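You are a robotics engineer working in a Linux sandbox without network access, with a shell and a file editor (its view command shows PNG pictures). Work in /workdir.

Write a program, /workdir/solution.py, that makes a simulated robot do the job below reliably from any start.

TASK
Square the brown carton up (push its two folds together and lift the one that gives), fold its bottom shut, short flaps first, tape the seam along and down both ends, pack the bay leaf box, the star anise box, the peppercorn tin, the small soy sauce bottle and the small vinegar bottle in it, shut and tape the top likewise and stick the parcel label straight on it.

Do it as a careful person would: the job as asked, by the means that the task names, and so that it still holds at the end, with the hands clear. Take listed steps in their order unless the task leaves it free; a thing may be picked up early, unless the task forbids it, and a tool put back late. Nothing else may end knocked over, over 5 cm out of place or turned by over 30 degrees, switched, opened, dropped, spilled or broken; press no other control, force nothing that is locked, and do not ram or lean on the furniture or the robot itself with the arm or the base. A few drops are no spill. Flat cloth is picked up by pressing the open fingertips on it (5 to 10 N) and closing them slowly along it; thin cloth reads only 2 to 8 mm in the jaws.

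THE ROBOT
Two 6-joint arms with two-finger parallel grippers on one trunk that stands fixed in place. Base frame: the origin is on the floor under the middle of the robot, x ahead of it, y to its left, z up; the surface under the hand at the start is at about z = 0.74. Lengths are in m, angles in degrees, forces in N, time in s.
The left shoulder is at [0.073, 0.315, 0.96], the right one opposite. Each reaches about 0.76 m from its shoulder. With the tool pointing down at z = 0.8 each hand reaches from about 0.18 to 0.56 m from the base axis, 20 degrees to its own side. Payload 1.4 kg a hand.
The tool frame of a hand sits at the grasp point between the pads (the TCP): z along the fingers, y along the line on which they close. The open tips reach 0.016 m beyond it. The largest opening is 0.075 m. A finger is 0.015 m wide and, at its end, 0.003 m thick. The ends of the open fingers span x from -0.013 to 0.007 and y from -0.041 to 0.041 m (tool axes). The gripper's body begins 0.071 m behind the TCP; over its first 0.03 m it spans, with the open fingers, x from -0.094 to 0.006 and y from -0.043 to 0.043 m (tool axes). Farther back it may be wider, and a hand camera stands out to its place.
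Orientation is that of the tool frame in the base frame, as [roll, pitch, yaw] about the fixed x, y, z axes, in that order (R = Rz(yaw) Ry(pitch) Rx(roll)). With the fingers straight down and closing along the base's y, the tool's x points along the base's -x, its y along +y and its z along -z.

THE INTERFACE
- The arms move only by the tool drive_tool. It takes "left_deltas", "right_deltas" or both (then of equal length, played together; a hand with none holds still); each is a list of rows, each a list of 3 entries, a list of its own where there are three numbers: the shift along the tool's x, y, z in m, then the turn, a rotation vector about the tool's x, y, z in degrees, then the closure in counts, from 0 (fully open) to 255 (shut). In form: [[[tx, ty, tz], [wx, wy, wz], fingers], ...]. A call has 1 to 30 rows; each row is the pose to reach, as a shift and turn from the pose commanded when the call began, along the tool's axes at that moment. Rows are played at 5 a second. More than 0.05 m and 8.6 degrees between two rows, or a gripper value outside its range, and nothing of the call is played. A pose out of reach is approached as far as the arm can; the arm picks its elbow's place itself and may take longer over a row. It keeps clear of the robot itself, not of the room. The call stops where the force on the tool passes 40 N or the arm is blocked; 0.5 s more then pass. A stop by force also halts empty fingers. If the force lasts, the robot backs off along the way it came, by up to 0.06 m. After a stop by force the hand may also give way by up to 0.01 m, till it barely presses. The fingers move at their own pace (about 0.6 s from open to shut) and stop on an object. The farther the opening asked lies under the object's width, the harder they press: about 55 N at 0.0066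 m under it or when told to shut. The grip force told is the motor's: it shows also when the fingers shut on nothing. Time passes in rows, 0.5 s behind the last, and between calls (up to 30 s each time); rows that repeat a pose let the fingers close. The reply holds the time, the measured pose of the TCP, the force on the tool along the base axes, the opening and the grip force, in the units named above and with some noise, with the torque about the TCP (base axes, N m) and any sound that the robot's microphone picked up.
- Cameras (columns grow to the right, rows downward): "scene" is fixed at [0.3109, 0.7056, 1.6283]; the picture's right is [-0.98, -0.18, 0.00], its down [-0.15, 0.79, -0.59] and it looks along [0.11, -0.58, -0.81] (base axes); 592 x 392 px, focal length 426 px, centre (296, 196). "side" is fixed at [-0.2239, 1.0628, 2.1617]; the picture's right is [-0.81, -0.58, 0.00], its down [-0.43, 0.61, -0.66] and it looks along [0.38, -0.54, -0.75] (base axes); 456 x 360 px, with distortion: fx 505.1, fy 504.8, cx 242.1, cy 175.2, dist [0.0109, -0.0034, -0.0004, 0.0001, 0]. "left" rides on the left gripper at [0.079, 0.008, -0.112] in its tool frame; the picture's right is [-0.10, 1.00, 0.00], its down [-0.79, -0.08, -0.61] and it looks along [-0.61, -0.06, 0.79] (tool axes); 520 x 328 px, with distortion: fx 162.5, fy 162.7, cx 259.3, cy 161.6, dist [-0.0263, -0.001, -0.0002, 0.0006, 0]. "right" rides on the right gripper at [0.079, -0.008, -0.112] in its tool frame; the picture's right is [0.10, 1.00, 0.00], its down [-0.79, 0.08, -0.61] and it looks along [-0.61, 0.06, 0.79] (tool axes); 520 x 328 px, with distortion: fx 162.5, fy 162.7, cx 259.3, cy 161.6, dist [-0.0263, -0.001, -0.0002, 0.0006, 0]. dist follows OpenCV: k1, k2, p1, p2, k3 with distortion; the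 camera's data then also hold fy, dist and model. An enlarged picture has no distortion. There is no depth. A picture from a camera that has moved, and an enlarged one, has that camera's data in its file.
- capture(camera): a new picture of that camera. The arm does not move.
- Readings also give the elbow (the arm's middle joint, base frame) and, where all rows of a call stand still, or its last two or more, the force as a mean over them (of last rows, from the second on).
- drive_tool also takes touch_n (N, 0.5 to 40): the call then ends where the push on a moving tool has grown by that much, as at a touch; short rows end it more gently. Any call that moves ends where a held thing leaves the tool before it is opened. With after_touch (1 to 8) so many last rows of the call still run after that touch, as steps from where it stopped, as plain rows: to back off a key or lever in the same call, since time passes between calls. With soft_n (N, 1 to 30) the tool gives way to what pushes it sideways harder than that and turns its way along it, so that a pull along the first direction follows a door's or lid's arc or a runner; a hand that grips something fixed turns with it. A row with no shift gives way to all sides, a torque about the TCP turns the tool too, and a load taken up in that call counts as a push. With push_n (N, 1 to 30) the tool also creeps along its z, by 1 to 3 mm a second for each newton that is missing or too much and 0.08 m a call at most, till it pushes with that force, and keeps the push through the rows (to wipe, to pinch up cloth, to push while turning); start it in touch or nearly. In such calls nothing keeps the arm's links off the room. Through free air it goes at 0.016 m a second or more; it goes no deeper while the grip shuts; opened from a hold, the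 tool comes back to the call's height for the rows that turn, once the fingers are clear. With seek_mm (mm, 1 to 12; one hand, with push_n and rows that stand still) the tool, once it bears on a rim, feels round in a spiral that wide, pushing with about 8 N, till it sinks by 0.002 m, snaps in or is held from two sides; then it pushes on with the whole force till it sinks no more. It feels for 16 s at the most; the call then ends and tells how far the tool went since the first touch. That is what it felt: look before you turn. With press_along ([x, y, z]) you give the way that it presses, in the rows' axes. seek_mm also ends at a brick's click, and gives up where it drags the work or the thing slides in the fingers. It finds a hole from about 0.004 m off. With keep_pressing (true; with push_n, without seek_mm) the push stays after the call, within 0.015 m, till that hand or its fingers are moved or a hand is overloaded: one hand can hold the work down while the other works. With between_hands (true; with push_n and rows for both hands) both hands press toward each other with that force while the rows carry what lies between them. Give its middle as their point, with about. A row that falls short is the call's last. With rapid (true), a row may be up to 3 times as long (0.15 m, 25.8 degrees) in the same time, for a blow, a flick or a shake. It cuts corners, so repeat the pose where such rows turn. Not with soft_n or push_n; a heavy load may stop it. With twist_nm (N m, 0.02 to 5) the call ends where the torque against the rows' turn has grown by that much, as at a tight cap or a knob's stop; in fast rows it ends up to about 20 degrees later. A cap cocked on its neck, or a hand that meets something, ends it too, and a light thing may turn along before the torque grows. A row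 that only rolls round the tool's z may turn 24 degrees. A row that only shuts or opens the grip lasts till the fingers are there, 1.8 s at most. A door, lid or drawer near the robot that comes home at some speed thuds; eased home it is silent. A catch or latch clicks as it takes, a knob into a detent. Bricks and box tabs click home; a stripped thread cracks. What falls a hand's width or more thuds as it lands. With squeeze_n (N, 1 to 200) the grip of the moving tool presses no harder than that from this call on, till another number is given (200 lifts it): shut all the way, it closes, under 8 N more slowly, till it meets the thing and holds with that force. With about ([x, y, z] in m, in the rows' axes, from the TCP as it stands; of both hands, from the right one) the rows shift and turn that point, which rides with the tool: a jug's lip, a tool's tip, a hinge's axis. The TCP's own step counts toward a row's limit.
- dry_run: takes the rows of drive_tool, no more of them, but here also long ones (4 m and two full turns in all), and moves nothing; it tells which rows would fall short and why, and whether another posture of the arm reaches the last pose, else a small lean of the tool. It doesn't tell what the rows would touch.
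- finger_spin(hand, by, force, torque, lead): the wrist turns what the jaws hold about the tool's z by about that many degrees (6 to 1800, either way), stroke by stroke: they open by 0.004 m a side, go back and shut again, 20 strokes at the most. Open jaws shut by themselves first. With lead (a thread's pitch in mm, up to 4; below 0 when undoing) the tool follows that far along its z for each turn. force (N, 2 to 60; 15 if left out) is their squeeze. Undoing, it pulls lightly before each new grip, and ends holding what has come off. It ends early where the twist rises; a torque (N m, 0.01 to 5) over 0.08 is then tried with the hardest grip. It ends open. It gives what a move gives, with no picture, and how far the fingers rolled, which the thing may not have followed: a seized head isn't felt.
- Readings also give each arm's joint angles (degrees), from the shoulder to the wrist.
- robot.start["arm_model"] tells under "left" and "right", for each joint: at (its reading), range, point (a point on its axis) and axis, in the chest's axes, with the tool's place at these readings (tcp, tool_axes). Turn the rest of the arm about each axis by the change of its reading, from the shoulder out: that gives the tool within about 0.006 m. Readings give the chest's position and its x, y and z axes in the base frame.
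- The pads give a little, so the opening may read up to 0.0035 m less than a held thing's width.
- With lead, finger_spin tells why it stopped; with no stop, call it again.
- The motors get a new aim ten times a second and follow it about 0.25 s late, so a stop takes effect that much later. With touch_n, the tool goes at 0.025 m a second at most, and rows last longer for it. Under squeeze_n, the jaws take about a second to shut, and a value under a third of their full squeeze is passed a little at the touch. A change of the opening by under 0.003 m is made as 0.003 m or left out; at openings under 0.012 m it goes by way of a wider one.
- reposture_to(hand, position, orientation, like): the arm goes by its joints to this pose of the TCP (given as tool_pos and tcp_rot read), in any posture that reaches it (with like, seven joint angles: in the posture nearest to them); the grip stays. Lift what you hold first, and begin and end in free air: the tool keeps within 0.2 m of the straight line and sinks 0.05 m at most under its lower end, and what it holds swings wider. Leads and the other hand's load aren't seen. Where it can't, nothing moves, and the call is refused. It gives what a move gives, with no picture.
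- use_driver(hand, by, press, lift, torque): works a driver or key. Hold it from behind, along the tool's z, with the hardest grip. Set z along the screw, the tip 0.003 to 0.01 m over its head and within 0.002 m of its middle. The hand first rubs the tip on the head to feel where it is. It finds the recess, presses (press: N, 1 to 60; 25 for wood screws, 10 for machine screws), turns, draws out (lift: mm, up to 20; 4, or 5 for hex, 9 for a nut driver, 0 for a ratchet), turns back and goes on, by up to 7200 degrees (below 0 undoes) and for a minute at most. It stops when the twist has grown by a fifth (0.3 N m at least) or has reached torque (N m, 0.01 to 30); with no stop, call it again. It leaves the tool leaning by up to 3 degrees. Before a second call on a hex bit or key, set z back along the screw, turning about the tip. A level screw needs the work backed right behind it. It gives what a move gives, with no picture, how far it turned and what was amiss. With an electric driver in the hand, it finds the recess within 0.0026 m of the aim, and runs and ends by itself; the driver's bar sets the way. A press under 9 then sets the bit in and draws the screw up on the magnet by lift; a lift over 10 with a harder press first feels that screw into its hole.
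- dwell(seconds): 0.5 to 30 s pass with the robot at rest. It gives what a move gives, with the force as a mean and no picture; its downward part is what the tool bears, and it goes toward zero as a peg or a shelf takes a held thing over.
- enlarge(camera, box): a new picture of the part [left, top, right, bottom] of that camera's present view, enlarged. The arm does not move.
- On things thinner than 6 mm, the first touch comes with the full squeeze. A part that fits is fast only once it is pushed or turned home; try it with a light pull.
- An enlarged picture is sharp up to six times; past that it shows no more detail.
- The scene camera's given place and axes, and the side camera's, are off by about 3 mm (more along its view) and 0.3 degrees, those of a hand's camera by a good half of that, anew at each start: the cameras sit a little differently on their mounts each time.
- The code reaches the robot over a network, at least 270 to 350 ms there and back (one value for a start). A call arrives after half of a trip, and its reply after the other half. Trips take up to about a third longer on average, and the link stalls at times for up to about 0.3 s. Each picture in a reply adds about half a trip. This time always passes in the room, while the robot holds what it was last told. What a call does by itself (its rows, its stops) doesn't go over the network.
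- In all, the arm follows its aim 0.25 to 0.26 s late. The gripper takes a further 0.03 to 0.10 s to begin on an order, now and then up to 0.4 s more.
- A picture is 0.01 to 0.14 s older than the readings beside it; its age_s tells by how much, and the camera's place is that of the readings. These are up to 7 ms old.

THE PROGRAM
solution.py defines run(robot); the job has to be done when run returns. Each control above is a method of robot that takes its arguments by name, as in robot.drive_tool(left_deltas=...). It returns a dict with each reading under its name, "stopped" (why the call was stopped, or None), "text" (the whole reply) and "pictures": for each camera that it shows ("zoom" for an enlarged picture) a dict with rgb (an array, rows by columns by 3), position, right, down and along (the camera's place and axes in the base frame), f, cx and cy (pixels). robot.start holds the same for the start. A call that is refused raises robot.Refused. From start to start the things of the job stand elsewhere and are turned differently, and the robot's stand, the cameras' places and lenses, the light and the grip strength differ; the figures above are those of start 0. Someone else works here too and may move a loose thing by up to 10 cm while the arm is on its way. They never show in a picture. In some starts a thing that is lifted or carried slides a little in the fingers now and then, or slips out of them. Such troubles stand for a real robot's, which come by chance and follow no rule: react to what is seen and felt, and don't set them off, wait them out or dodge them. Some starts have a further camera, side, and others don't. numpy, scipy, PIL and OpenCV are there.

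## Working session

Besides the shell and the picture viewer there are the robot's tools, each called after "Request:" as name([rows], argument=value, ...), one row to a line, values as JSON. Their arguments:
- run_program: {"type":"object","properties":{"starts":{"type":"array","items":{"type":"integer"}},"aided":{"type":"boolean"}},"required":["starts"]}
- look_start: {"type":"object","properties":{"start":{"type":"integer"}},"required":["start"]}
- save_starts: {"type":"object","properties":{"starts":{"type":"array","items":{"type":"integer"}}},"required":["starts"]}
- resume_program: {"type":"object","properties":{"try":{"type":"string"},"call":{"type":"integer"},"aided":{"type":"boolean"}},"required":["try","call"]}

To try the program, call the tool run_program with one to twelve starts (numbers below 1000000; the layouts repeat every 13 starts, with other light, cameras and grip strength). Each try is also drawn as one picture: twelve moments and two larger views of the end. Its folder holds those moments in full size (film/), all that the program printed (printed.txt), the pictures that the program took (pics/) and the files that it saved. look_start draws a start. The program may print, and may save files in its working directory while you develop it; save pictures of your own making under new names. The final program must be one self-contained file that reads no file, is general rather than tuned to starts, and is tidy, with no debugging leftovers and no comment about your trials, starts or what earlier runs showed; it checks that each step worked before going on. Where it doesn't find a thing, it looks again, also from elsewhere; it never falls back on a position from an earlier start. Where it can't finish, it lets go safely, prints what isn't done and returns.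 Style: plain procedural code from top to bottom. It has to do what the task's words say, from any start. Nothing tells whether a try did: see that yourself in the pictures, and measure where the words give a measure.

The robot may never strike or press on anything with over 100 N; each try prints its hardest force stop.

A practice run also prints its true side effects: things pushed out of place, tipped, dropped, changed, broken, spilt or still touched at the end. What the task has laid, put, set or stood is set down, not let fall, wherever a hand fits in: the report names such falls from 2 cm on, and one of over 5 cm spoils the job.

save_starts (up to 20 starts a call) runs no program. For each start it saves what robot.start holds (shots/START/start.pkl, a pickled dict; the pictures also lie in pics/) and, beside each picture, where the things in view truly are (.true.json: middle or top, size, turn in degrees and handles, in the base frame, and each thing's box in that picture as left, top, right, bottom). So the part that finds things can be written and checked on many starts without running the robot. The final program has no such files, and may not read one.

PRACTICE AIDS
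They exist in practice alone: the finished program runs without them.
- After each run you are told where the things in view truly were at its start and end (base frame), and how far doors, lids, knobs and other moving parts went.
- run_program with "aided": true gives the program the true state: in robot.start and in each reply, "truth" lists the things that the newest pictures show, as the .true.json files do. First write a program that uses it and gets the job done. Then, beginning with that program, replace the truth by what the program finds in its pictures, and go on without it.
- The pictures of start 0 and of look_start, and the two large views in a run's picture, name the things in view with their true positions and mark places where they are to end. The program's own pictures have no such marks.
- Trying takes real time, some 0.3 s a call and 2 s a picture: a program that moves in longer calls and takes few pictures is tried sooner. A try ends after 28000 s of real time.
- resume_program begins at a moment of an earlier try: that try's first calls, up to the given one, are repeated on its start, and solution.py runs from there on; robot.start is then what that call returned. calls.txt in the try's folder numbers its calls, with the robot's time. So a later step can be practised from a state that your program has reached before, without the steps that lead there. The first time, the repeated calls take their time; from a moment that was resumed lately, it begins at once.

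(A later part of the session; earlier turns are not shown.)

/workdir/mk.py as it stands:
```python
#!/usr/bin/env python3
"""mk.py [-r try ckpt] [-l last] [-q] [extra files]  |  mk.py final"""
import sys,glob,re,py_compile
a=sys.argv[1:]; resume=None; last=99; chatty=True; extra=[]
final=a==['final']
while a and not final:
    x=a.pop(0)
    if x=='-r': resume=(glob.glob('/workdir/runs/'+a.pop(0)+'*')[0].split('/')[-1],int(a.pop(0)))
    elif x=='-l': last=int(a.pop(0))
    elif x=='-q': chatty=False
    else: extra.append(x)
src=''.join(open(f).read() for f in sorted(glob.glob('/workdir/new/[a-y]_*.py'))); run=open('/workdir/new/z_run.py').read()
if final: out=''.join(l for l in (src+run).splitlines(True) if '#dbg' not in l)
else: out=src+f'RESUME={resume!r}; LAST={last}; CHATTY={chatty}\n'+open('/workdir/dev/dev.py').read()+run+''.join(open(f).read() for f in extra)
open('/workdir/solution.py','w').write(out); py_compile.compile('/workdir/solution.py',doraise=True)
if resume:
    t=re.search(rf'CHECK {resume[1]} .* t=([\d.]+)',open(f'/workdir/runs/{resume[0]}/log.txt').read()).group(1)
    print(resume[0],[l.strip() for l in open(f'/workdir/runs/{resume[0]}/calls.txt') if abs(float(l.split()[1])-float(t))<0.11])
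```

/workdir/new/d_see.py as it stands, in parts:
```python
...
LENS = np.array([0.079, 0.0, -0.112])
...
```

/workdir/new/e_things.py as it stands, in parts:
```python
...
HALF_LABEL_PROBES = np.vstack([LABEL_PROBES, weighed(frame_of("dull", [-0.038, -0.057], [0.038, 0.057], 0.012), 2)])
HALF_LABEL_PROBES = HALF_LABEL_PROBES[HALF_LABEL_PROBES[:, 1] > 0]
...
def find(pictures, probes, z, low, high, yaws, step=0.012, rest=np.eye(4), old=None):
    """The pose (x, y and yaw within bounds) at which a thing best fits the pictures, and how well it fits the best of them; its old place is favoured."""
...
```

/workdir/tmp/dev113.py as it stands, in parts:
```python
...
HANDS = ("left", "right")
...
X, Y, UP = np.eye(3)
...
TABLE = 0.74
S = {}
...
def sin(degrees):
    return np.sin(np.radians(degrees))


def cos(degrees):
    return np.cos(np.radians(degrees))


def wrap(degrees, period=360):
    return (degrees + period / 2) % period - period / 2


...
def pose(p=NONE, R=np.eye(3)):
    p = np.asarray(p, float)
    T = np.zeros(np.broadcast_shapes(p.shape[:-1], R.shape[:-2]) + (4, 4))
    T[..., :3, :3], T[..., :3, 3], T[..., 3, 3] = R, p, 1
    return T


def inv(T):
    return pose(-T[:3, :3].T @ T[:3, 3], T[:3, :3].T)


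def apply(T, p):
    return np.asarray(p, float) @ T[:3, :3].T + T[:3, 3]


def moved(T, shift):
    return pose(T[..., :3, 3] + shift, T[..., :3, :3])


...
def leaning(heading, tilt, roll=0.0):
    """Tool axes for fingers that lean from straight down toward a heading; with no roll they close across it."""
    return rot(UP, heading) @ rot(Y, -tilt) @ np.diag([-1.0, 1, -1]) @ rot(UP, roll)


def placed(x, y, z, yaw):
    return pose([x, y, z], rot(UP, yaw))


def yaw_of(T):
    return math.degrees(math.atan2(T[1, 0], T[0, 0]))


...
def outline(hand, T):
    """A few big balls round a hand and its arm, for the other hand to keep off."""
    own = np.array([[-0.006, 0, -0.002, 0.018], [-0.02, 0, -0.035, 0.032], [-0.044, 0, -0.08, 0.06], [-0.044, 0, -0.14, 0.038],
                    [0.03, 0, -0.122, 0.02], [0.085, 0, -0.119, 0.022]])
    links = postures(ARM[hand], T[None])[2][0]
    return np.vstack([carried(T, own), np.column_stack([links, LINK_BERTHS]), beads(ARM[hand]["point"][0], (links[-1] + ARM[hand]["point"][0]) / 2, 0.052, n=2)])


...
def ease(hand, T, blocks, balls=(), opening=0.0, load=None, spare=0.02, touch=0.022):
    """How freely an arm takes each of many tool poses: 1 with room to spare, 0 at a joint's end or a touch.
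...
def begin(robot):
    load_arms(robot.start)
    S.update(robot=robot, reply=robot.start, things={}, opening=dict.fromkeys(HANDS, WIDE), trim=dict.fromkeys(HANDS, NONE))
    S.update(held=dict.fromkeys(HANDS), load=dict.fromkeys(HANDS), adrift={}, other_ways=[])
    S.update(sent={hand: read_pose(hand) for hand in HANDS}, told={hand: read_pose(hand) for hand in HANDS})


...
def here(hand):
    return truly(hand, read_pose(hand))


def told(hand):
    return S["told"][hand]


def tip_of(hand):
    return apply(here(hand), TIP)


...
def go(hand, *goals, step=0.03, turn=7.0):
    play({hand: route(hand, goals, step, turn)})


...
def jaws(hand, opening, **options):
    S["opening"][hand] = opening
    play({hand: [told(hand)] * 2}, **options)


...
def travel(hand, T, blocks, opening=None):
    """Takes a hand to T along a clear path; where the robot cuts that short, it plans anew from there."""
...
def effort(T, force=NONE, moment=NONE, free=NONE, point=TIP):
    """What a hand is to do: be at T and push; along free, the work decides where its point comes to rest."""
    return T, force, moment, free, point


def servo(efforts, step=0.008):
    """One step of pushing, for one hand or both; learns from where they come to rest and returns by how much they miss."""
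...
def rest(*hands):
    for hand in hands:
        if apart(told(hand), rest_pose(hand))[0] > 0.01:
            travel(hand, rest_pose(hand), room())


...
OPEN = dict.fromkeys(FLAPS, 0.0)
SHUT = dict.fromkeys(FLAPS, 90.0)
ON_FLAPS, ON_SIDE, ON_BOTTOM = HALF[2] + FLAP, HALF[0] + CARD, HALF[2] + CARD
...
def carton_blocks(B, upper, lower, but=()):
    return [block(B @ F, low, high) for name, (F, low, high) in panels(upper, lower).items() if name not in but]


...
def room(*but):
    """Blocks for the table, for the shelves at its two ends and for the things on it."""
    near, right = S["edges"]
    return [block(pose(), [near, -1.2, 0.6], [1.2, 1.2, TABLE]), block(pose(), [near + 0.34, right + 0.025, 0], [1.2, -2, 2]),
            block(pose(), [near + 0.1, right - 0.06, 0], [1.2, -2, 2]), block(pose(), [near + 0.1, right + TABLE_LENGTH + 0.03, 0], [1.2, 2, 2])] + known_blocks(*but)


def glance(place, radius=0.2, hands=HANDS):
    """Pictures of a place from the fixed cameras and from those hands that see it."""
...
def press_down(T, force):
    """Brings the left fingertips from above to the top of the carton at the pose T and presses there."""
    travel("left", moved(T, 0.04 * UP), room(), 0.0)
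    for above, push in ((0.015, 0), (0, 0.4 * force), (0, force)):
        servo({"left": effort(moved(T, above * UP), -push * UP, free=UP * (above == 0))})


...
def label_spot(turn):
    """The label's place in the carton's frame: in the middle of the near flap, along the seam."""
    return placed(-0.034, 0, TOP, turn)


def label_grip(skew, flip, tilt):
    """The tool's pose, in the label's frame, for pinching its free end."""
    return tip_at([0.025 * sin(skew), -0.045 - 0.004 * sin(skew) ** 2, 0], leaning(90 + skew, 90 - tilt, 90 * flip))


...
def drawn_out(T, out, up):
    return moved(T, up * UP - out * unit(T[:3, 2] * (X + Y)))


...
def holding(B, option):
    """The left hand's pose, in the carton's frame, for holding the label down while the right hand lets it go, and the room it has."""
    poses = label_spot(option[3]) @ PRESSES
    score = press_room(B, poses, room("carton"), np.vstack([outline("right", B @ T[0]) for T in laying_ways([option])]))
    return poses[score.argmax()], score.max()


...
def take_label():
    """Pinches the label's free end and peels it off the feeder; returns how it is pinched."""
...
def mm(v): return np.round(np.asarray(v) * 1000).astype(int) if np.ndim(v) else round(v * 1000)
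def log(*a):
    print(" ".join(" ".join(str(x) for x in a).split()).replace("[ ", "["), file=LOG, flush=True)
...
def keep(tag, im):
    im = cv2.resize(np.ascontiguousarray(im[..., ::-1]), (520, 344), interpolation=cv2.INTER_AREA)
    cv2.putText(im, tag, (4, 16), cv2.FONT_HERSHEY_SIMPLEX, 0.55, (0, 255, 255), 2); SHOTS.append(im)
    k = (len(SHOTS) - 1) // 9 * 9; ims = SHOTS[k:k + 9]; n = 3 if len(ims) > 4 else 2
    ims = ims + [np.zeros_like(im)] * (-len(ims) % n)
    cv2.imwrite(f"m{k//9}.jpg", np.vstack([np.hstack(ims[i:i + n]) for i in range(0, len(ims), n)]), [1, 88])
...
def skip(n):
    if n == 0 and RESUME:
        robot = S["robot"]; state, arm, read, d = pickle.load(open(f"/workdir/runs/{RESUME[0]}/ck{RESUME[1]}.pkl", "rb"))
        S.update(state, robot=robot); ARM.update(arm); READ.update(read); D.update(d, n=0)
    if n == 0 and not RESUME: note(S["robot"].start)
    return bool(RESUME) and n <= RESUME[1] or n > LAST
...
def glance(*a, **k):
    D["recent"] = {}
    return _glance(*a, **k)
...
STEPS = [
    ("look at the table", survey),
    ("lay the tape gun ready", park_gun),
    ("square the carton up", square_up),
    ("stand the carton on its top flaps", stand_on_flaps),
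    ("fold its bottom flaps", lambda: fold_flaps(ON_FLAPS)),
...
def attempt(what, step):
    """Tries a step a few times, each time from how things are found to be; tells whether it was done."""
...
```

View /workdir/tmp/mont.jpg

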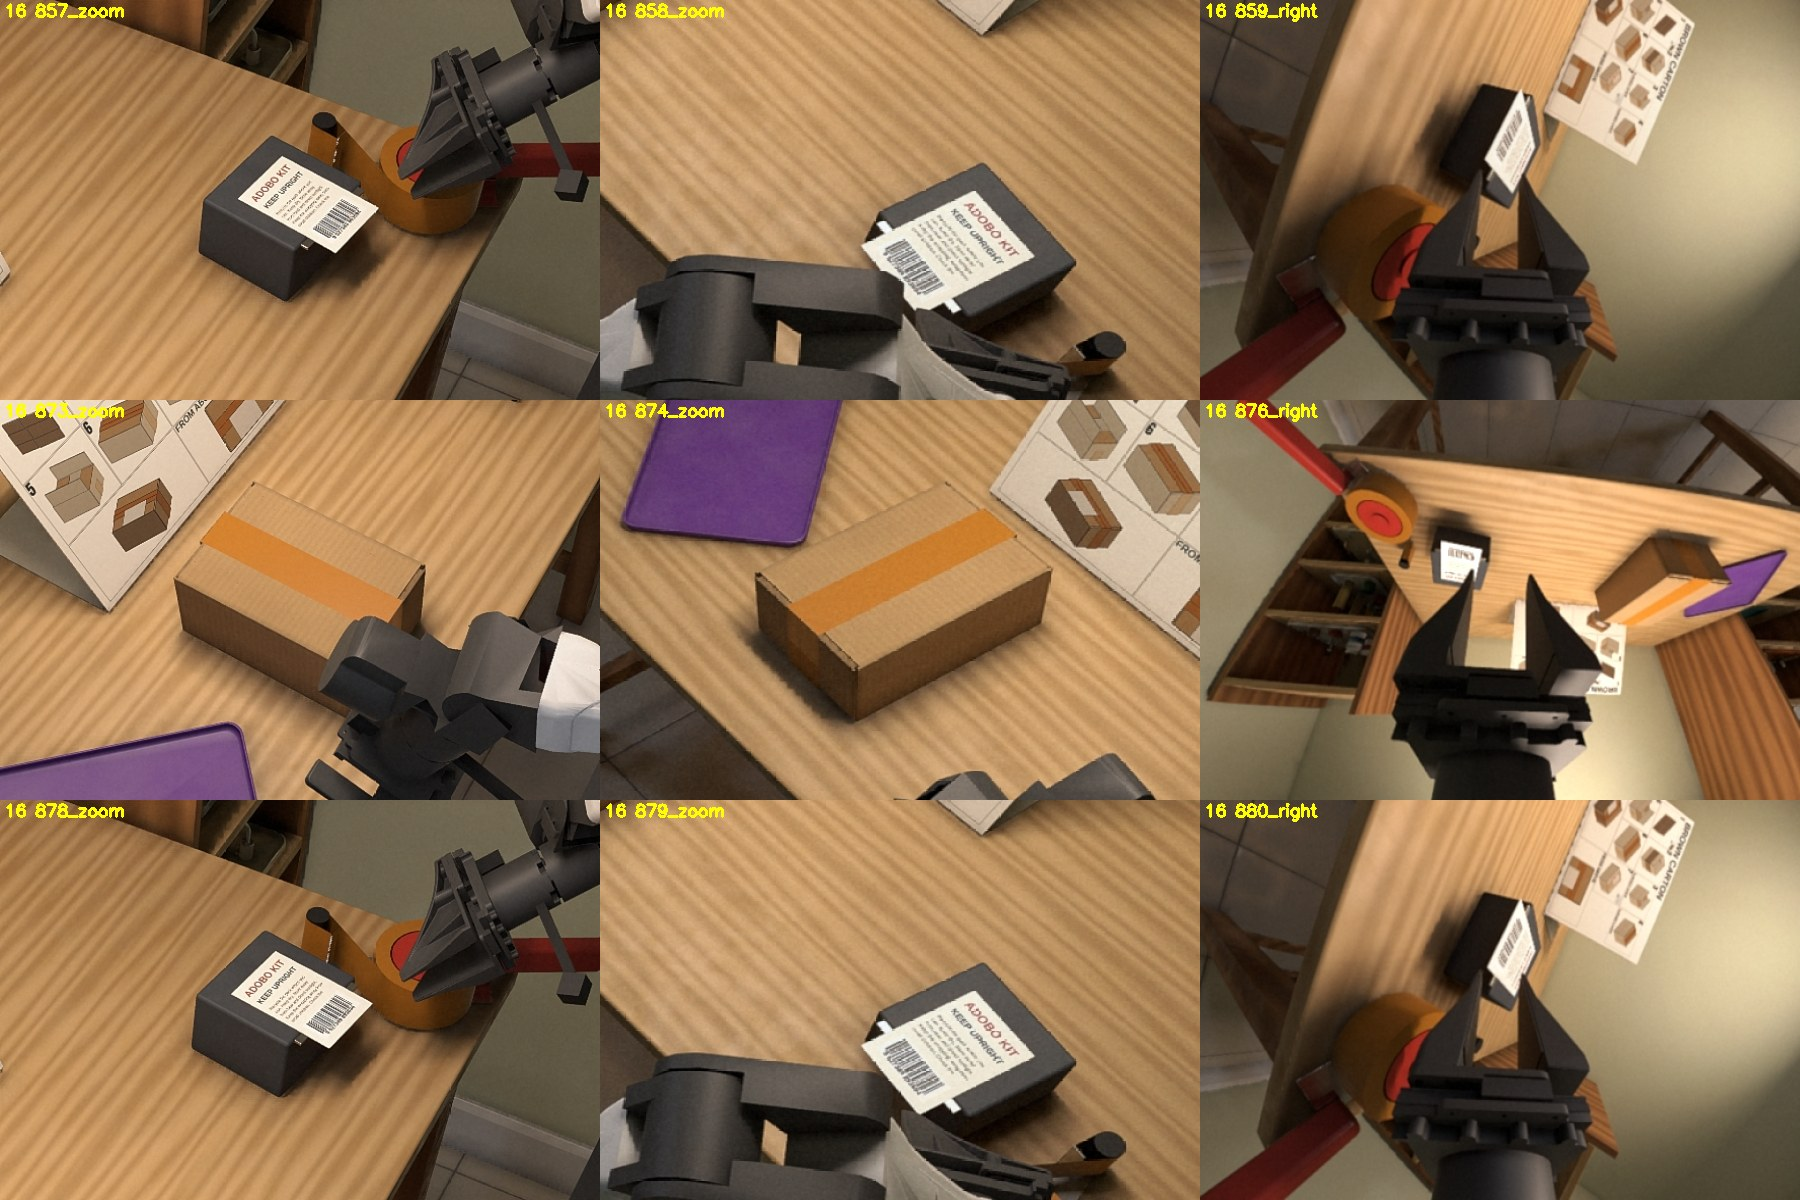

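```bash
cd /workdir && grep -n "settle(" new/*.py | cut -c1-140; cat > x/lab2.py <<'E'

PLAIN = [(h, 0) for h in (0.085, 0.06, 0.04, 0.025, 0.012, 0.004, 0.0)]
DRAG = [(0.085, 0.05), (0.06, 0.044), (0.04, 0.031), (0.025, 0.023), (0.012, 0.018), (0.004, 0.012), (0, 0.006), (0, 0)]
def top_view(L, keep_off):
    R = np.array([leaning(way, tilt, 0) for way in range(0, 360, 15) for tilt in (-10, -17, -24)])
    T = pose(apply(L, [0, 0.02, 0.21]) - R @ LENS, R)
    score = ease("left", T, room(), keep_off); log("  top view", score.max().round(2), score.argmax())
    return T[score.argmax()]
def run(robot):
    global find_carton, known_blocks
    begin(robot); skip(0)
    for n in (0, 1, 2):
        if not attempt(*STEPS[n]): return
    rest(*HANDS); find_carton()
    real, shear = S["things"]["carton"], S["shear"]; yaw = math.degrees(math.atan2(-real[1, 2], -real[0, 2]))
    real_blocks = carton_blocks(real, OPEN, OPEN); old_blocks = known_blocks
    L = placed(real[0, 3] - 0.012, real[1, 3] - 0.02, TABLE + 2 * ON_SIDE - 0.15 * (1 - cos(shear)), yaw - 90)
    known_blocks = lambda *but: old_blocks(*but) + ([] if "carton" in but else real_blocks)
    find_carton = lambda *a: True
    B = S["things"]["carton"] = L @ inv(label_spot(180)); S["upper"], S["lower"] = dict(SHUT), dict(SHUT)
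    T = B @ holding(B, (0, 1, 24, 180))[0]; press_down(T, 4); dz = tip_of("left")[2] - L[2, 3]
    log("  surface", mm(L[:3, 3]), round(yaw), "shear", round(shear), "dz", mm(dz))
    go("left", here("left"), moved(here("left"), 0.05 * UP)); rest("left")
    B = S["things"]["carton"] = moved(B, dz * UP)
    option = take_label(); skew, flip, tilt, turn = option
    L = B @ label_spot(turn); S["load"]["right"] = None
    def at(height, ahead, lean, dyaw):
        twist = math.degrees(0.3 * (1 - cos(tilt)) * sin(2 * skew))
        return moved(L @ placed(0, ahead, 0, dyaw - twist) @ label_grip(skew, flip, lean), height * UP)
    travel("left", top_view(L, np.vstack([outline("right", at(h, a, 26, 0)) for h, a in ((0.085, 0.05), (0, 0), (0.085, 0))])), room(), 0.0)
    trials = []
    def note_trial(tag):
        pictures = glance(L[:3, 3], 0.12, ["left"]); t = D["recent"].get("parcel label")
        found, score = find(pictures, HALF_LABEL_PROBES, L[2, 3], L[:2, 3] - 0.04, L[:2, 3] + 0.04, yaw_of(L) + np.arange(-24, 25, 6), 0.008)
        true = (mm(apply(inv(L), np.array(t["centre"]) + D["shift"])), wrap(t["yaw"] - yaw_of(L)).round(1) if hasattr(wrap(t["yaw"] - yaw_of(L)), "round") else round(wrap(t["yaw"] - yaw_of(L)), 1), t.get("tilt"), mm(np.array(t["size"])), mm(np.array(t["foot_top_z"]) - L[2, 3]) if "foot_top_z" in t else "") if t else ()
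        log("TRIAL", tag, "true", *true, "| est", mm((inv(L) @ found)[:2, 3]), round(yaw_of(inv(L) @ found), 1), round(score, 2), "tip", mm(apply(inv(L), tip_of("right"))))
        trials.append(dict(tag=tag, L=L, option=option, truth=t, shift=D["shift"], pictures=[{k: v for k, v in p.items() if k != "colours"} for p in pictures], right=here("right")))
        keep(tag, pictures[-1]["rgb"]); pickle.dump(trials, open("trials.pkl", "wb"))
    for tag, way, lean, low, dyaw in (("drag26/4", DRAG, 26, 0.004, 0), ("drag20/10", DRAG, 20, 0.011, 0), ("drag26/9", DRAG, 26, 0.009, 0), ("drag26/9+6", DRAG, 26, 0.009, 6),
                                      ("drag26/9-6", DRAG, 26, 0.009, -6), ("plain26/4", PLAIN, 26, 0.004, 0), ("plain26/9", PLAIN, 26, 0.009, 0), ("drag26/6", DRAG, 26, 0.006, 0)):
        go("right", moved(told("right"), 0.085 * UP) if trials else told("right"), at(0.085 + low, way[0][1], lean, dyaw), step=0.015)
        for height, ahead in way:
            servo({"right": effort(at(height + low, ahead, lean, dyaw))})
        note_trial(tag)
    hold_at = holding(B, option)[0]
    travel("left", moved(B @ hold_at, 0.05 * UP), room(), 0.0); note_trial("hover")
    press_down(B @ hold_at, 9); note_trial("pressed")
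    jaws("right", 0.012)
    go("right", drawn_out(told("right"), 0.028, 0), drawn_out(told("right"), 0.04, 0.04), step=0.006)
    go("left", here("left"), moved(here("left"), 0.05 * UP), step=0.015); rest(*HANDS); note_trial("free")
E
./mk.py -q x/lab2.py; sed -n 330,420p <(cat new/d_see.py new/e_things.py | grep -v "#dbg")
```

```text
new/c_move.py:125:def settle(hand, T, tries=2):
new/h_gun.py:18:        settle("right", backed(T, 0.04))
new/h_gun.py:56:        settle("right", moved(T, 0.012 * UP), 1)
new/i_open.py:220:    settle(hand, backed(B @ flap_grip(*option, tilt), 0.06))
new/j_flaps.py:82:            settle(hand, T, 4)
new/m_pack.py:88:        settle("left", moved(T, 0.035 * UP))
new/m_pack.py:90:        settle("left", T, 3)
new/n_label.py:120:        settle("right", backed(L @ grip, 0.035), 3)
new/n_label.py:122:        settle("right", L @ grip, 3)
    """From -1 (not this colour) to 1, at some pixels."""
    return sample(colours(picture), uv + np.multiply.outer(colour, [0, len(picture["rgb"])])) / np.float32(127.5) - 1


def fineness(picture, place):
    """How much a picture counts for something at this place, by the size of its pixels and the doubt about its camera."""
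    distance = project(picture, place)[1]
    return 1 / (2 * (distance / picture["f"]) ** 2 + (0.002 + 0.003 * distance) ** 2)


def best_views(pictures, places, count):
    """The few pictures that show some places best, each with its share of the say."""
    weights = np.array([(in_sight(picture, places).mean() + 0.01) * fineness(picture, places.mean(0)) for picture in pictures])
    best = np.argsort(-weights)[:count]
    return [(pictures[k], weights[k] / weights[best].sum()) for k in best]


def colour_match(picture, probes, T):
    """How well a picture agrees with a thing's probes at each of many poses, from -1 to 1; the more is hidden, the nearer to 0."""
    turn = T[:, :3, :3].transpose(0, 2, 1)
    places = T[:, None, :3, 3] + probes[:, :3] @ turn
    uv, distance = project(picture, places)
    facing = ((probes[:, 3:6] @ turn) * (picture["T"][:3, 3] - places)).sum(-1) / distance
    weight = probes[:, 6] * np.maximum(facing - 0.1, 0)
    seen = sample(picture["sight"], uv, cv2.INTER_NEAREST) > distance + 0.01
    return (weight * seen * hue_at(picture, uv, probes[:, 7])).sum(1) / ((weight * (0.5 + 0.5 * seen)).sum(1) + 0.03 * probes[:, 6].sum())


def best_of(score, guess, spread, rounds=7, n=150):
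    """Improves a guess of some numbers by trying many near it; returns them with their score."""
    dice, guess, cover = np.random.default_rng(0), np.array(guess, float), np.diag(np.square(spread))
    for _ in range(rounds):
        tries = dice.multivariate_normal(guess, cover, n)
        tries[0] = guess
        good = tries[np.argsort(-score(tries))[:n // 8]]
        guess, cover = good.mean(0), 0.25 * cover + np.cov(good.T)
    return guess, score(guess[None])[0]


def flat_poses(numbers, z):
    return pose(np.column_stack([numbers[:, :2], np.full(len(numbers), z)]), rot(UP, numbers[:, 2]))


def lattice(low, high, step, yaws):
    return np.stack(np.meshgrid(np.arange(low[0], high[0], step), np.arange(low[1], high[1], step), yaws), -1).reshape(-1, 3)


def peaks(numbers, scores, count, gap):
    """The best few of many poses that are not beside one another."""
    picks, scores = [], scores.copy()
    for _ in range(count):
        picks.append(numbers[scores.argmax()])
        scores[np.linalg.norm((numbers - picks[-1])[:, :3] * [1, 1, 0.0008], axis=1) < gap] = -9
    return picks


def beside(numbers, old):
    """Which of some poses are at an old place, if there is one."""
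    return np.linalg.norm(numbers[..., :2] - (9 if old is None else old[:2, 3]), axis=-1) < 0.025


def find(pictures, probes, z, low, high, yaws, step=0.012, rest=np.eye(4), old=None):
    """The pose (x, y and yaw within bounds) at which a thing best fits the pictures, and how well it fits the best of them; its old place is favoured."""
    few, numbers = probes[np.random.default_rng(0).choice(len(probes), 100, p=probes[:, 6] / probes[:, 6].sum())], lattice(low, high, step, yaws)
    few[:, 6] = 1
    views = best_views(pictures, flat_poses(numbers[::37], z)[:, :3, 3], 8)
    parts = np.array_split(flat_poses(numbers, z) @ rest, 1 + len(numbers) // 4000)
    rough = sum(share ** 0.5 * np.concatenate([colour_match(picture, few, T) for T in parts]) for picture, share in views)
    results = []
    for start in peaks(numbers, rough, 4, 2 * step) + peaks(numbers, rough + 9 * beside(numbers, old), old is not None, 0):
        views = best_views(pictures, apply(flat_poses(start[None], z)[0] @ rest, few[:, :3]), 5)

        def score(tries):
            return sum(share * colour_match(picture, probes[::1 + len(probes) // 400], flat_poses(tries, z) @ rest) for picture, share in views)

        results.append(best_of(score, start, [0.6 * step, 0.6 * step, 8 if len(yaws) > 1 else 0.01]))
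    numbers = max(results, key=lambda result: result[1] + 0.3 * beside(result[0], old))[0]
    T = flat_poses(numbers[None], z) @ rest
    return T[0], max(colour_match(picture, probes, T)[0] for picture in pictures) + 0.25 * beside(numbers, old)


# ---------------------------------------------------------------- the table and the flat carton, seen from above

CELL, CORNER = 0.002, np.array([0.1, -0.9])
CELLS = CORNER + CELL * np.stack(np.meshgrid(np.arange(340), np.arange(720), indexing="ij"), -1)


def from_above(pictures, z, values):
    """The mean, over the pictures that see each cell of a level, of values(picture, the cells' pixels, which of them are seen); and its weight."""
    places, total, weights = np.dstack([CELLS, np.full(CELLS.shape[:2], z)]), 0, 0
    for picture in pictures:
```

Request:
run_program(starts=[1016,1019,1020,1011,1012,1013,1014,1015,1018,1017], aided=true)

```text
start 1016: the program ran to its end; ended at 601 s after 255 calls; force stops 0; side effects: none; picture: runs/117_start1016/film.png
truly, at the start (base frame, m): bay leaf box middle [0.653, 0.414, 0.76], turned 132.0 degrees; brown carton inside top [0.465, 0.1, 0.818], turned -90.0 degrees; star anise box middle [0.557, 0.326, 0.764], turned 132.0 degrees; peppercorn tin middle [0.472, 0.36, 0.772], turned 132.0 degrees; small soy sauce bottle middle [0.626, 0.503, 0.784], turned 132.0 degrees; small vinegar bottle middle [0.548, 0.432, 0.784], turned 132.0 degrees; parcel label middle [0.476, -0.403, 0.815], turned -99.0 degrees; label feeder middle [0.502, -0.407, 0.777], turned -99.0 degrees; red tape gun middle [0.53, -0.26, 0.769], turned 0.0 degrees; brown carton back bottom flap middle [0.421, -0.05, 0.751], turned to 0.0 degrees (shut 90.0, open 0.0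)
truly, at the end (base frame, m): brown carton middle [0.447, -0.09, 0.742], turned -97.0 degrees; bay leaf box middle [0.653, 0.414, 0.76], turned 132.0 degrees; brown carton inside top [0.403, -0.085, 0.818], turned -97.0 degrees; star anise box middle [0.557, 0.326, 0.764], turned 132.0 degrees; peppercorn tin middle [0.472, 0.36, 0.772], turned 132.0 degrees; small soy sauce bottle middle [0.626, 0.503, 0.784], turned 132.0 degrees; small vinegar bottle middle [0.548, 0.432, 0.784], turned 132.0 degrees; parcel label middle [0.494, -0.062, 0.895], turned -92.0 degrees; brown carton right bottom flap middle [0.348, -0.206, 0.817], turned to 0.1 degrees (shut 90.0, open 0.0); brown carton back bottom flap middle [0.355, -0.11, 0.892], turned to 0.2 degrees (shut 90.0, open 0.0); brown carton right wall middle [0.432, -0.216, 0.817], turned to 78.5 degrees (shut 90.0, open 0.0); brown carton back wall middle [0.444, -0.12, 0.892], turned to 101.5 degrees (shut 90.0, open 0.0); brown carton right top flap middle [0.517, -0.226, 0.817], turned to 0.1 degrees (shut 90.0, open 0.0); label feeder middle [0.502, -0.407, 0.777], turned -99.0 degrees; brown carton back top flap middle [0.532, -0.13, 0.892], turned to 0.3 degrees (shut 90.0, open 0.0); red tape gun middle [0.369, -0.572, 0.769], turned 30.0 degrees
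truly, parts that move: brown carton back bottom flap turns from 90 (shut) to 0 (open) degrees: 0 at the start, 0 to 0.2 on the way, 0.2 at the end; brown carton back wall turns from 90 (shut) to 0 (open) degrees: 178 at the start, 45 to 178 on the way, 101.5 at the end; brown carton left bottom flap turns from 90 (shut) to 0 (open) degrees: 0 at the start, 0 to 0.1 on the way, 0.1 at the end; brown carton front bottom flap turns from 90 (shut) to 0 (open) degrees: 0 at the start, 0 to 1 on the way, 1 at the end; brown carton left wall turns from 90 (shut) to 0 (open) degrees: 2 at the start, 2 to 135 on the way, 78.5 at the end; brown carton left top flap turns from 90 (shut) to 0 (open) degrees: 0 at the start, 0 to 0 on the way, 0 at the end; brown carton right bottom flap turns from 90 (shut) to 0 (open) degrees: -0 at the start, -0 to 0.1 on the way, 0.1 at the end; brown carton right wall turns from 90 (shut) to 0 (open) degrees: 2 at the start, 2 to 135 on the way, 78.5 at the end

start 1019: the program ran to its end; ended at 563 s after 260 calls; force stops 0; side effects: none; picture: runs/117_start1019/film.png
truly, at the start (base frame, m): brown carton middle [0.398, 0.0, 0.742], turned -98.0 degrees; bay leaf box middle [0.588, 0.371, 0.76], turned 159.0 degrees; brown carton inside top [0.354, 0.007, 0.818], turned -98.0 degrees; star anise box middle [0.542, 0.25, 0.764], turned 159.0 degrees; peppercorn tin middle [0.451, 0.241, 0.772], turned 159.0 degrees; small soy sauce bottle middle [0.523, 0.438, 0.784], turned 159.0 degrees; small vinegar bottle middle [0.486, 0.34, 0.784], turned 159.0 degrees; parcel label middle [0.444, -0.51, 0.815], turned -90.0 degrees; red tape gun middle [0.417, -0.345, 0.769], turned 1.0 degrees; label feeder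 middle [0.47, -0.51, 0.777], turned -90.0 degrees; brown carton right bottom flap middle [0.288, -0.171, 0.744], turned to -0.0 degrees (shut 90.0, open 0.0); brown carton right wall middle [0.372, -0.183, 0.744], turned to 2.0 degrees (shut 90.0, open 0.0); brown carton back bottom flap middle [0.289, -0.135, 0.751], turned to 0.0 degrees (shut 90.0, open 0.0); brown carton back wall middle [0.377, -0.148, 0.751], turned to 178.0 degrees (shut 90.0, open 0.0); brown carton back top flap middle [0.465, -0.161, 0.751], turned to 0.0 degrees (shut 90.0, open 0.0); goods tray middle [0.526, 0.325, 0.746], turned 159.0 degrees
truly, at the end (base frame, m): brown carton middle [0.283, -0.073, 0.742], turned -90.0 degrees; bay leaf box middle [0.588, 0.371, 0.76], turned 159.0 degrees; star anise box middle [0.542, 0.25, 0.764], turned 159.0 degrees; peppercorn tin middle [0.451, 0.241, 0.772], turned 159.0 degrees; small soy sauce bottle middle [0.523, 0.438, 0.784], turned 159.0 degrees; small vinegar bottle middle [0.486, 0.34, 0.784], turned 159.0 degrees; parcel label middle [0.379, -0.122, 0.892], turned -96.0 degrees; brown carton right wall middle [0.283, -0.204, 0.816], turned to 75.6 degrees (shut 90.0, open 0.0); brown carton right bottom flap middle [0.198, -0.203, 0.816], turned to 0.9 degrees (shut 90.0, open 0.0); brown carton right top flap middle [0.368, -0.204, 0.816], turned to -0.3 degrees (shut 90.0, open 0.0); brown carton back wall middle [0.283, -0.11, 0.891], turned to 104.4 degrees (shut 90.0, open 0.0); brown carton back bottom flap middle [0.194, -0.11, 0.89], turned to 0.9 degrees (shut 90.0, open 0.0); brown carton back top flap middle [0.371, -0.11, 0.89], turned to 1.6 degrees (shut 90.0, open 0.0); label feeder middle [0.47, -0.51, 0.777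], turned -90.0 degrees; goods tray middle [0.526, 0.325, 0.746], turned 159.0 degrees; brown carton left wall middle [0.283, 0.02, 0.817], turned to 75.6 degrees (shut 90.0, open 0.0)
truly, parts that move: brown carton right bottom flap turns from 90 (shut) to 0 (open) degrees: -0 at the start, -0 to 0.9 on the way, 0.9 at the end; brown carton right wall turns from 90 (shut) to 0 (open) degrees: 2 at the start, 2 to 135 on the way, 75.6 at the end; brown carton back bottom flap turns from 90 (shut) to 0 (open) degrees: 0 at the start, 0 to 0.9 on the way, 0.9 at the end; brown carton back wall turns from 90 (shut) to 0 (open) degrees: 178 at the start, 45 to 178 on the way, 104.4 at the end; brown carton back top flap turns from 90 (shut) to 0 (open) degrees: 0 at the start, 0 to 13.5 on the way, 1.6 at the end; brown carton front bottom flap turns from 90 (shut) to 0 (open) degrees: 0 at the start, 0 to 3.7 on the way, 3.7 at the end; brown carton left wall turns from 90 (shut) to 0 (open) degrees: 2 at the start, 2 to 135 on the way, 75.6 at the end; brown carton left top flap turns from 90 (shut) to 0 (open) degrees: 0 at the start, 0 to 0 on the way, 0 at the end

start 1020: the program ran to its end; ended at 532 s after 223 calls; force stops 0; side effects: none; picture: runs/117_start1020/film.png
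truly, at the start (base frame, m): brown carton middle [0.407, -0.001, 0.742], turned -88.0 degrees; bay leaf box middle [0.612, 0.324, 0.76], turned 118.0 degrees; brown carton inside top [0.362, -0.002, 0.818], turned -88.0 degrees; star anise box middle [0.497, 0.263, 0.764], turned 118.0 degrees; peppercorn tin middle [0.423, 0.317, 0.772], turned 118.0 degrees; small soy sauce bottle middle [0.607, 0.417, 0.784], turned 118.0 degrees; small vinegar bottle middle [0.515, 0.368, 0.784], turned 118.0 degrees; parcel label middle [0.418, -0.51, 0.815], turned -83.0 degrees; brown carton front bottom flap middle [0.318, -0.004, 0.742], turned to 0.0 degrees (shut 90.0, open 0.0); brown carton left bottom flap middle [0.321, 0.031, 0.748], turned to 0.0 degrees (shut 90.0, open 0.0); brown carton back bottom flap middle [0.324, -0.154, 0.751], turned to 0.0 degrees (shut 90.0, open 0.0); brown carton left wall middle [0.406, 0.035, 0.748], turned to 2.0 degrees (shut 90.0, open 0.0); brown carton right bottom flap middle [0.329, -0.189, 0.744], turned to -0.0 degrees (shut 90.0, open 0.0); brown carton back wall middle [0.412, -0.15, 0.751], turned to 178.0 degrees (shut 90.0, open 0.0); goods tray middle [0.534, 0.331, 0.746], turned 118.0 degrees; brown carton left top flap middle [0.491, 0.038, 0.748], turned to 0.0 degrees (shut 90.0, open 0.0)
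truly, at the end (base frame, m): brown carton middle [0.414, -0.089, 0.742], turned -87.0 degrees; bay leaf box middle [0.612, 0.324, 0.76], turned 118.0 degrees; brown carton inside top [0.37, -0.092, 0.818], turned -87.0 degrees; star anise box middle [0.497, 0.263, 0.764], turned 118.0 degrees; peppercorn tin middle [0.423, 0.317, 0.772], turned 118.0 degrees; small soy sauce bottle middle [0.607, 0.417, 0.784], turned 118.0 degrees; small vinegar bottle middle [0.515, 0.368, 0.784], turned 118.0 degrees; parcel label middle [0.402, -0.101, 0.887], turned -77.0 degrees; brown carton right bottom flap middle [0.337, -0.234, 0.812], turned to 0.0 degrees (shut 90.0, open 0.0); brown carton back bottom flap middle [0.329, -0.15, 0.884], turned to 0.1 degrees (shut 90.0, open 0.0); brown carton right wall middle [0.422, -0.229, 0.813], turned to 67.9 degrees (shut 90.0, open 0.0); brown carton back wall middle [0.418, -0.145, 0.885], turned to 112.1 degrees (shut 90.0, open 0.0); brown carton right top flap middle [0.507, -0.224, 0.812], turned to 0.0 degrees (shut 90.0, open 0.0); brown carton back top flap middle [0.506, -0.141, 0.885], turned to 0.0 degrees (shut 90.0, open 0.0); label feeder middle [0.444, -0.507, 0.777], turned -83.0 degrees; brown carton front bottom flap middle [0.326, -0.094, 0.743], turned to 1.2 degrees (shut 90.0, open 0.0)
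truly, parts that move: brown carton front bottom flap turns from 90 (shut) to 0 (open) degrees: 0 at the start, 0 to 3.6 on the way, 1.2 at the end; brown carton left bottom flap turns from 90 (shut) to 0 (open) degrees: 0 at the start, 0 to 0 on the way, -0 at the end; brown carton back bottom flap turns from 90 (shut) to 0 (open) degrees: 0 at the start, 0 to 0.1 on the way, 0.1 at the end; brown carton left wall turns from 90 (shut) to 0 (open) degrees: 2 at the start, 2 to 135 on the way, 67.9 at the end; brown carton right bottom flap turns from 90 (shut) to 0 (open) degrees: -0 at the start, -0 to -0 on the way, 0 at the end; brown carton back wall turns from 90 (shut) to 0 (open) degrees: 178 at the start, 45 to 178 on the way, 112.1 at the end; brown carton left top flap turns from 90 (shut) to 0 (open) degrees: 0 at the start, 0 to 0 on the way, -0 at the end; brown carton back top flap turns from 90 (shut) to 0 (open) degrees: 0 at the start, 0 to 0 on the way, 0 at the end

start 1011: the program ran to its end; ended at 567 s after 241 calls; force stops 0; side effects: none; picture: runs/117_start1011/film.png
truly, at the start (base frame, m): bay leaf box middle [0.439, 0.399, 0.76], turned 177.0 degrees; brown carton inside top [0.365, 0.05, 0.818], turned -90.0 degrees; star anise box middle [0.433, 0.269, 0.764], turned 177.0 degrees; peppercorn tin middle [0.349, 0.233, 0.772], turned 177.0 degrees; small soy sauce bottle middle [0.357, 0.443, 0.784], turned 177.0 degrees; small vinegar bottle middle [0.352, 0.338, 0.784], turned 177.0 degrees; parcel label middle [0.445, -0.462, 0.815], turned -86.0 degrees; label feeder middle [0.47, -0.461, 0.777], turned -86.0 degrees; red tape gun middle [0.435, -0.3, 0.769], turned -1.0 degrees; goods tray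 middle [0.394, 0.336, 0.746], turned 177.0 degrees; brown carton left bottom flap middle [0.325, 0.085, 0.748], turned to 0.0 degrees (shut 90.0, open 0.0); brown carton left wall middle [0.41, 0.085, 0.748], turned to 2.0 degrees (shut 90.0, open 0.0); brown carton right bottom flap middle [0.325, -0.135, 0.744], turned to -0.0 degrees (shut 90.0, open 0.0); brown carton front bottom flap middle [0.321, 0.05, 0.742], turned to 0.0 degrees (shut 90.0, open 0.0); brown carton back bottom flap middle [0.321, -0.1, 0.751], turned to 0.0 degrees (shut 90.0, open 0.0); brown carton left top flap middle [0.495, 0.085, 0.748], turned to 0.0 degrees (shut 90.0, open 0.0)
truly, at the end (base frame, m): brown carton middle [0.391, -0.083, 0.742], turned -89.0 degrees; bay leaf box middle [0.439, 0.399, 0.76], turned 177.0 degrees; brown carton inside top [0.347, -0.083, 0.818], turned -89.0 degrees; star anise box middle [0.433, 0.269, 0.764], turned 177.0 degrees; peppercorn tin middle [0.349, 0.233, 0.772], turned 177.0 degrees; small soy sauce bottle middle [0.357, 0.443, 0.784], turned 177.0 degrees; small vinegar bottle middle [0.352, 0.338, 0.784], turned 177.0 degrees; parcel label middle [0.398, -0.112, 0.896], turned -92.0 degrees; brown carton right bottom flap middle [0.309, -0.207, 0.818], turned to 0.0 degrees (shut 90.0, open 0.0); brown carton back bottom flap middle [0.303, -0.105, 0.894], turned to 0.0 degrees (shut 90.0, open 0.0); brown carton right wall middle [0.394, -0.205, 0.818], turned to 81.9 degrees (shut 90.0, open 0.0); brown carton back wall middle [0.392, -0.103, 0.894], turned to 98.1 degrees (shut 90.0, open 0.0); goods tray middle [0.394, 0.336, 0.746], turned 177.0 degrees; brown carton right top flap middle [0.479, -0.203, 0.818], turned to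 0.0 degrees (shut 90.0, open 0.0); brown carton back top flap middle [0.481, -0.102, 0.894], turned to 0.0 degrees (shut 90.0, open 0.0); label feeder middle [0.47, -0.461, 0.777], turned -86.0 degrees
truly, parts that move: brown carton left bottom flap turns from 90 (shut) to 0 (open) degrees: 0 at the start, 0 to 0 on the way, -0 at the end; brown carton left wall turns from 90 (shut) to 0 (open) degrees: 2 at the start, 2 to 135 on the way, 81.9 at the end; brown carton right bottom flap turns from 90 (shut) to 0 (open) degrees: -0 at the start, -0 to -0 on the way, 0 at the end; brown carton front bottom flap turns from 90 (shut) to 0 (open) degrees: 0 at the start, 0 to 0.4 on the way, 0.4 at the end; brown carton back bottom flap turns from 90 (shut) to 0 (open) degrees: 0 at the start, 0 to 0 on the way, 0 at the end; brown carton left top flap turns from 90 (shut) to 0 (open) degrees: 0 at the start, 0 to 2 on the way, 1.3 at the end; brown carton back wall turns from 90 (shut) to 0 (open) degrees: 178 at the start, 45 to 178 on the way, 98.1 at the end; brown carton back top flap turns from 90 (shut) to 0 (open) degrees: 0 at the start, 0 to 0 on the way, 0 at the end

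start 1012: the program crashed; ended at 395 s after 130 calls; force stops 0; side effects: none; picture: runs/117_start1012/film.png
truly, at the start (base frame, m): brown carton middle [0.46, 0.15, 0.742], turned -90.0 degrees; bay leaf box middle [0.403, 0.52, 0.76], turned -93.0 degrees; brown carton inside top [0.415, 0.15, 0.818], turned -90.0 degrees; star anise box middle [0.533, 0.513, 0.764], turned -93.0 degrees; peppercorn tin middle [0.568, 0.429, 0.772], turned -93.0 degrees; small soy sauce bottle middle [0.358, 0.439, 0.784], turned -93.0 degrees; small vinegar bottle middle [0.463, 0.433, 0.784], turned -93.0 degrees; parcel label middle [0.484, -0.368, 0.815], turned -76.0 degrees; label feeder middle [0.509, -0.362, 0.777], turned -76.0 degrees; red tape gun middle [0.452, -0.18, 0.769], turned -1.0 degrees; brown carton right bottom flap middle [0.375, -0.035, 0.744], turned to -0.0 degrees (shut 90.0, open 0.0); brown carton right wall middle [0.46, -0.035, 0.744], turned to 2.0 degrees (shut 90.0, open 0.0); brown carton back bottom flap middle [0.371, 0.0, 0.751], turned to 0.0 degrees (shut 90.0, open 0.0); brown carton back wall middle [0.46, 0.0, 0.751], turned to 178.0 degrees (shut 90.0, open 0.0); brown carton back top flap middle [0.549, 0.0, 0.751], turned to 0.0 degrees (shut 90.0, open 0.0); goods tray middle [0.466, 0.475, 0.746], turned -93.0 degrees
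truly, at the end (base frame, m): brown carton middle [0.4, 0.093, 0.742], turned -82.0 degrees; bay leaf box middle [0.403, 0.52, 0.76], turned -93.0 degrees; brown carton inside top [0.355, 0.087, 0.818], turned -82.0 degrees; star anise box middle [0.533, 0.513, 0.764], turned -93.0 degrees; peppercorn tin middle [0.568, 0.429, 0.772], turned -93.0 degrees; small soy sauce bottle middle [0.358, 0.439, 0.784], turned -93.0 degrees; small vinegar bottle middle [0.463, 0.433, 0.784], turned -93.0 degrees; parcel label middle [0.415, 0.077, 0.898], turned -85.0 degrees; brown carton back wall middle [0.401, 0.086, 0.895], turned to 92.9 degrees (shut 90.0, open 0.0); brown carton back top flap middle [0.489, 0.098, 0.895], turned to 0.1 degrees (shut 90.0, open 0.0); brown carton back bottom flap middle [0.313, 0.074, 0.895], turned to 0.0 degrees (shut 90.0, open 0.0); brown carton right wall middle [0.416, -0.021, 0.819], turned to 87.1 degrees (shut 90.0, open 0.0); brown carton left top flap middle [0.469, 0.212, 0.819], turned to -0.0 degrees (shut 90.0, open 0.0); brown carton right bottom flap middle [0.332, -0.033, 0.818], turned to 0.0 degrees (shut 90.0, open 0.0); brown carton left wall middle [0.384, 0.2, 0.819], turned to 87.1 degrees (shut 90.0, open 0.0); brown carton right top flap middle [0.5, -0.009, 0.818], turned to 0.0 degrees (shut 90.0, open 0.0)
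truly, parts that move: brown carton right bottom flap turns from 90 (shut) to 0 (open) degrees: -0 at the start, -0 to -0 on the way, 0 at the end; brown carton right wall turns from 90 (shut) to 0 (open) degrees: 2 at the start, 2 to 135 on the way, 87.1 at the end; brown carton back bottom flap turns from 90 (shut) to 0 (open) degrees: 0 at the start, 0 to 0 on the way, 0 at the end; brown carton back wall turns from 90 (shut) to 0 (open) degrees: 178 at the start, 45 to 178 on the way, 92.9 at the end; brown carton back top flap turns from 90 (shut) to 0 (open) degrees: 0 at the start, 0 to 0.1 on the way, 0.1 at the end; brown carton left bottom flap turns from 90 (shut) to 0 (open) degrees: 0 at the start, 0 to 0 on the way, -0 at the end; brown carton front bottom flap turns from 90 (shut) to 0 (open) degrees: 0 at the start, 0 to 0.1 on the way, 0.1 at the end; brown carton left wall turns from 90 (shut) to 0 (open) degrees: 2 at the start, 2 to 135 on the way, 87.1 at the end
Traceback (most recent call last):
  File "solution.py", line 2869, in run
    go("right", moved(told("right"), 0.085 * UP) if trials else told("right"), at(0.085 + low, way[0][1], lean, dyaw), step=0.015)
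    ~~^^^^^^^^^^^^^^^^^^^^^^^^^^^^^^^^^^^^^^^^^^^^^^^^^^^^^^^^^^^^^^^^^^^^^^^^^^^^^^^^^^^^^^^^^^^^^^^^^^^^^^^^^^^^^^^^^^^^^^^^^^^^
  File "solution.py", line 422, in go
    play({hand: route(hand, goals, step, turn)})
    ~~~~^^^^^^^^^^^^^^^^^^^^^^^^^^^^^^^^^^^^^^^^
  File "solution.py", line 408, in play
    raise Trouble(f"the arm {S['reply']['stopped']}")
<run_path>.Trouble: the arm stopped in row 7 (right hand): the held thing left the tool; the commanded pose is now the measured one

start 1013: the program crashed; ended at 432 s after 151 calls; force stops 0; side effects: none; picture: runs/117_start1013/film.png
truly, at the start (base frame, m): bay leaf box middle [0.535, 0.319, 0.76], turned 48.0 degrees; brown carton inside top [0.462, 0.064, 0.818], turned -101.0 degrees; star anise box middle [0.439, 0.406, 0.764], turned 48.0 degrees; peppercorn tin middle [0.464, 0.494, 0.772], turned 48.0 degrees; small soy sauce bottle middle [0.621, 0.354, 0.784], turned 48.0 degrees; small vinegar bottle middle [0.543, 0.425, 0.784], turned 48.0 degrees; parcel label middle [0.494, -0.46, 0.815], turned -90.0 degrees; brown carton back bottom flap middle [0.39, -0.074, 0.751], turned to 0.0 degrees (shut 90.0, open 0.0); brown carton right bottom flap middle [0.387, -0.109, 0.744], turned to -0.0 degrees (shut 90.0, open 0.0); brown carton front bottom flap middle [0.419, 0.073, 0.742], turned to 0.0 degrees (shut 90.0, open 0.0); brown carton left bottom flap middle [0.43, 0.107, 0.748], turned to 0.0 degrees (shut 90.0, open 0.0); brown carton back wall middle [0.477, -0.092, 0.751], turned to 178.0 degrees (shut 90.0, open 0.0); brown carton left wall middle [0.513, 0.09, 0.748], turned to 2.0 degrees (shut 90.0, open 0.0); brown carton back top flap middle [0.564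, -0.109, 0.751], turned to 0.0 degrees (shut 90.0, open 0.0); red tape gun middle [0.451, -0.284, 0.769], turned -5.0 degrees; goods tray middle [0.515, 0.394, 0.746], turned 48.0 degrees
truly, at the end (base frame, m): brown carton middle [0.329, 0.051, 0.742], turned -39.0 degrees; bay leaf box middle [0.535, 0.319, 0.76], turned 48.0 degrees; star anise box middle [0.439, 0.406, 0.764], turned 48.0 degrees; peppercorn tin middle [0.464, 0.494, 0.772], turned 48.0 degrees; small soy sauce bottle middle [0.621, 0.354, 0.784], turned 48.0 degrees; small vinegar bottle middle [0.543, 0.425, 0.784], turned 48.0 degrees; parcel label middle [0.36, 0.095, 0.897], turned -64.0 degrees; brown carton back wall middle [0.335, 0.046, 0.895], turned to 92.9 degrees (shut 90.0, open 0.0); brown carton back bottom flap middle [0.279, -0.023, 0.895], turned to 0.1 degrees (shut 90.0, open 0.0); brown carton right top flap middle [0.473, 0.043, 0.818], turned to 0.0 degrees (shut 90.0, open 0.0); brown carton right wall middle [0.419, -0.022, 0.819], turned to 87.1 degrees (shut 90.0, open 0.0); brown carton right bottom flap middle [0.365, -0.088, 0.818], turned to 0.0 degrees (shut 90.0, open 0.0); brown carton back top flap middle [0.391, 0.115, 0.895], turned to 0.0 degrees (shut 90.0, open 0.0); carton leaflet middle [0.741, -0.018, 0.873], turned -92.0 degrees; brown carton front bottom flap middle [0.273, -0.018, 0.742], turned to 0.9 degrees (shut 90.0, open 0.0); brown carton front top flap middle [0.386, 0.119, 0.742], turned to 0.7 degrees (shut 90.0, open 0.0)
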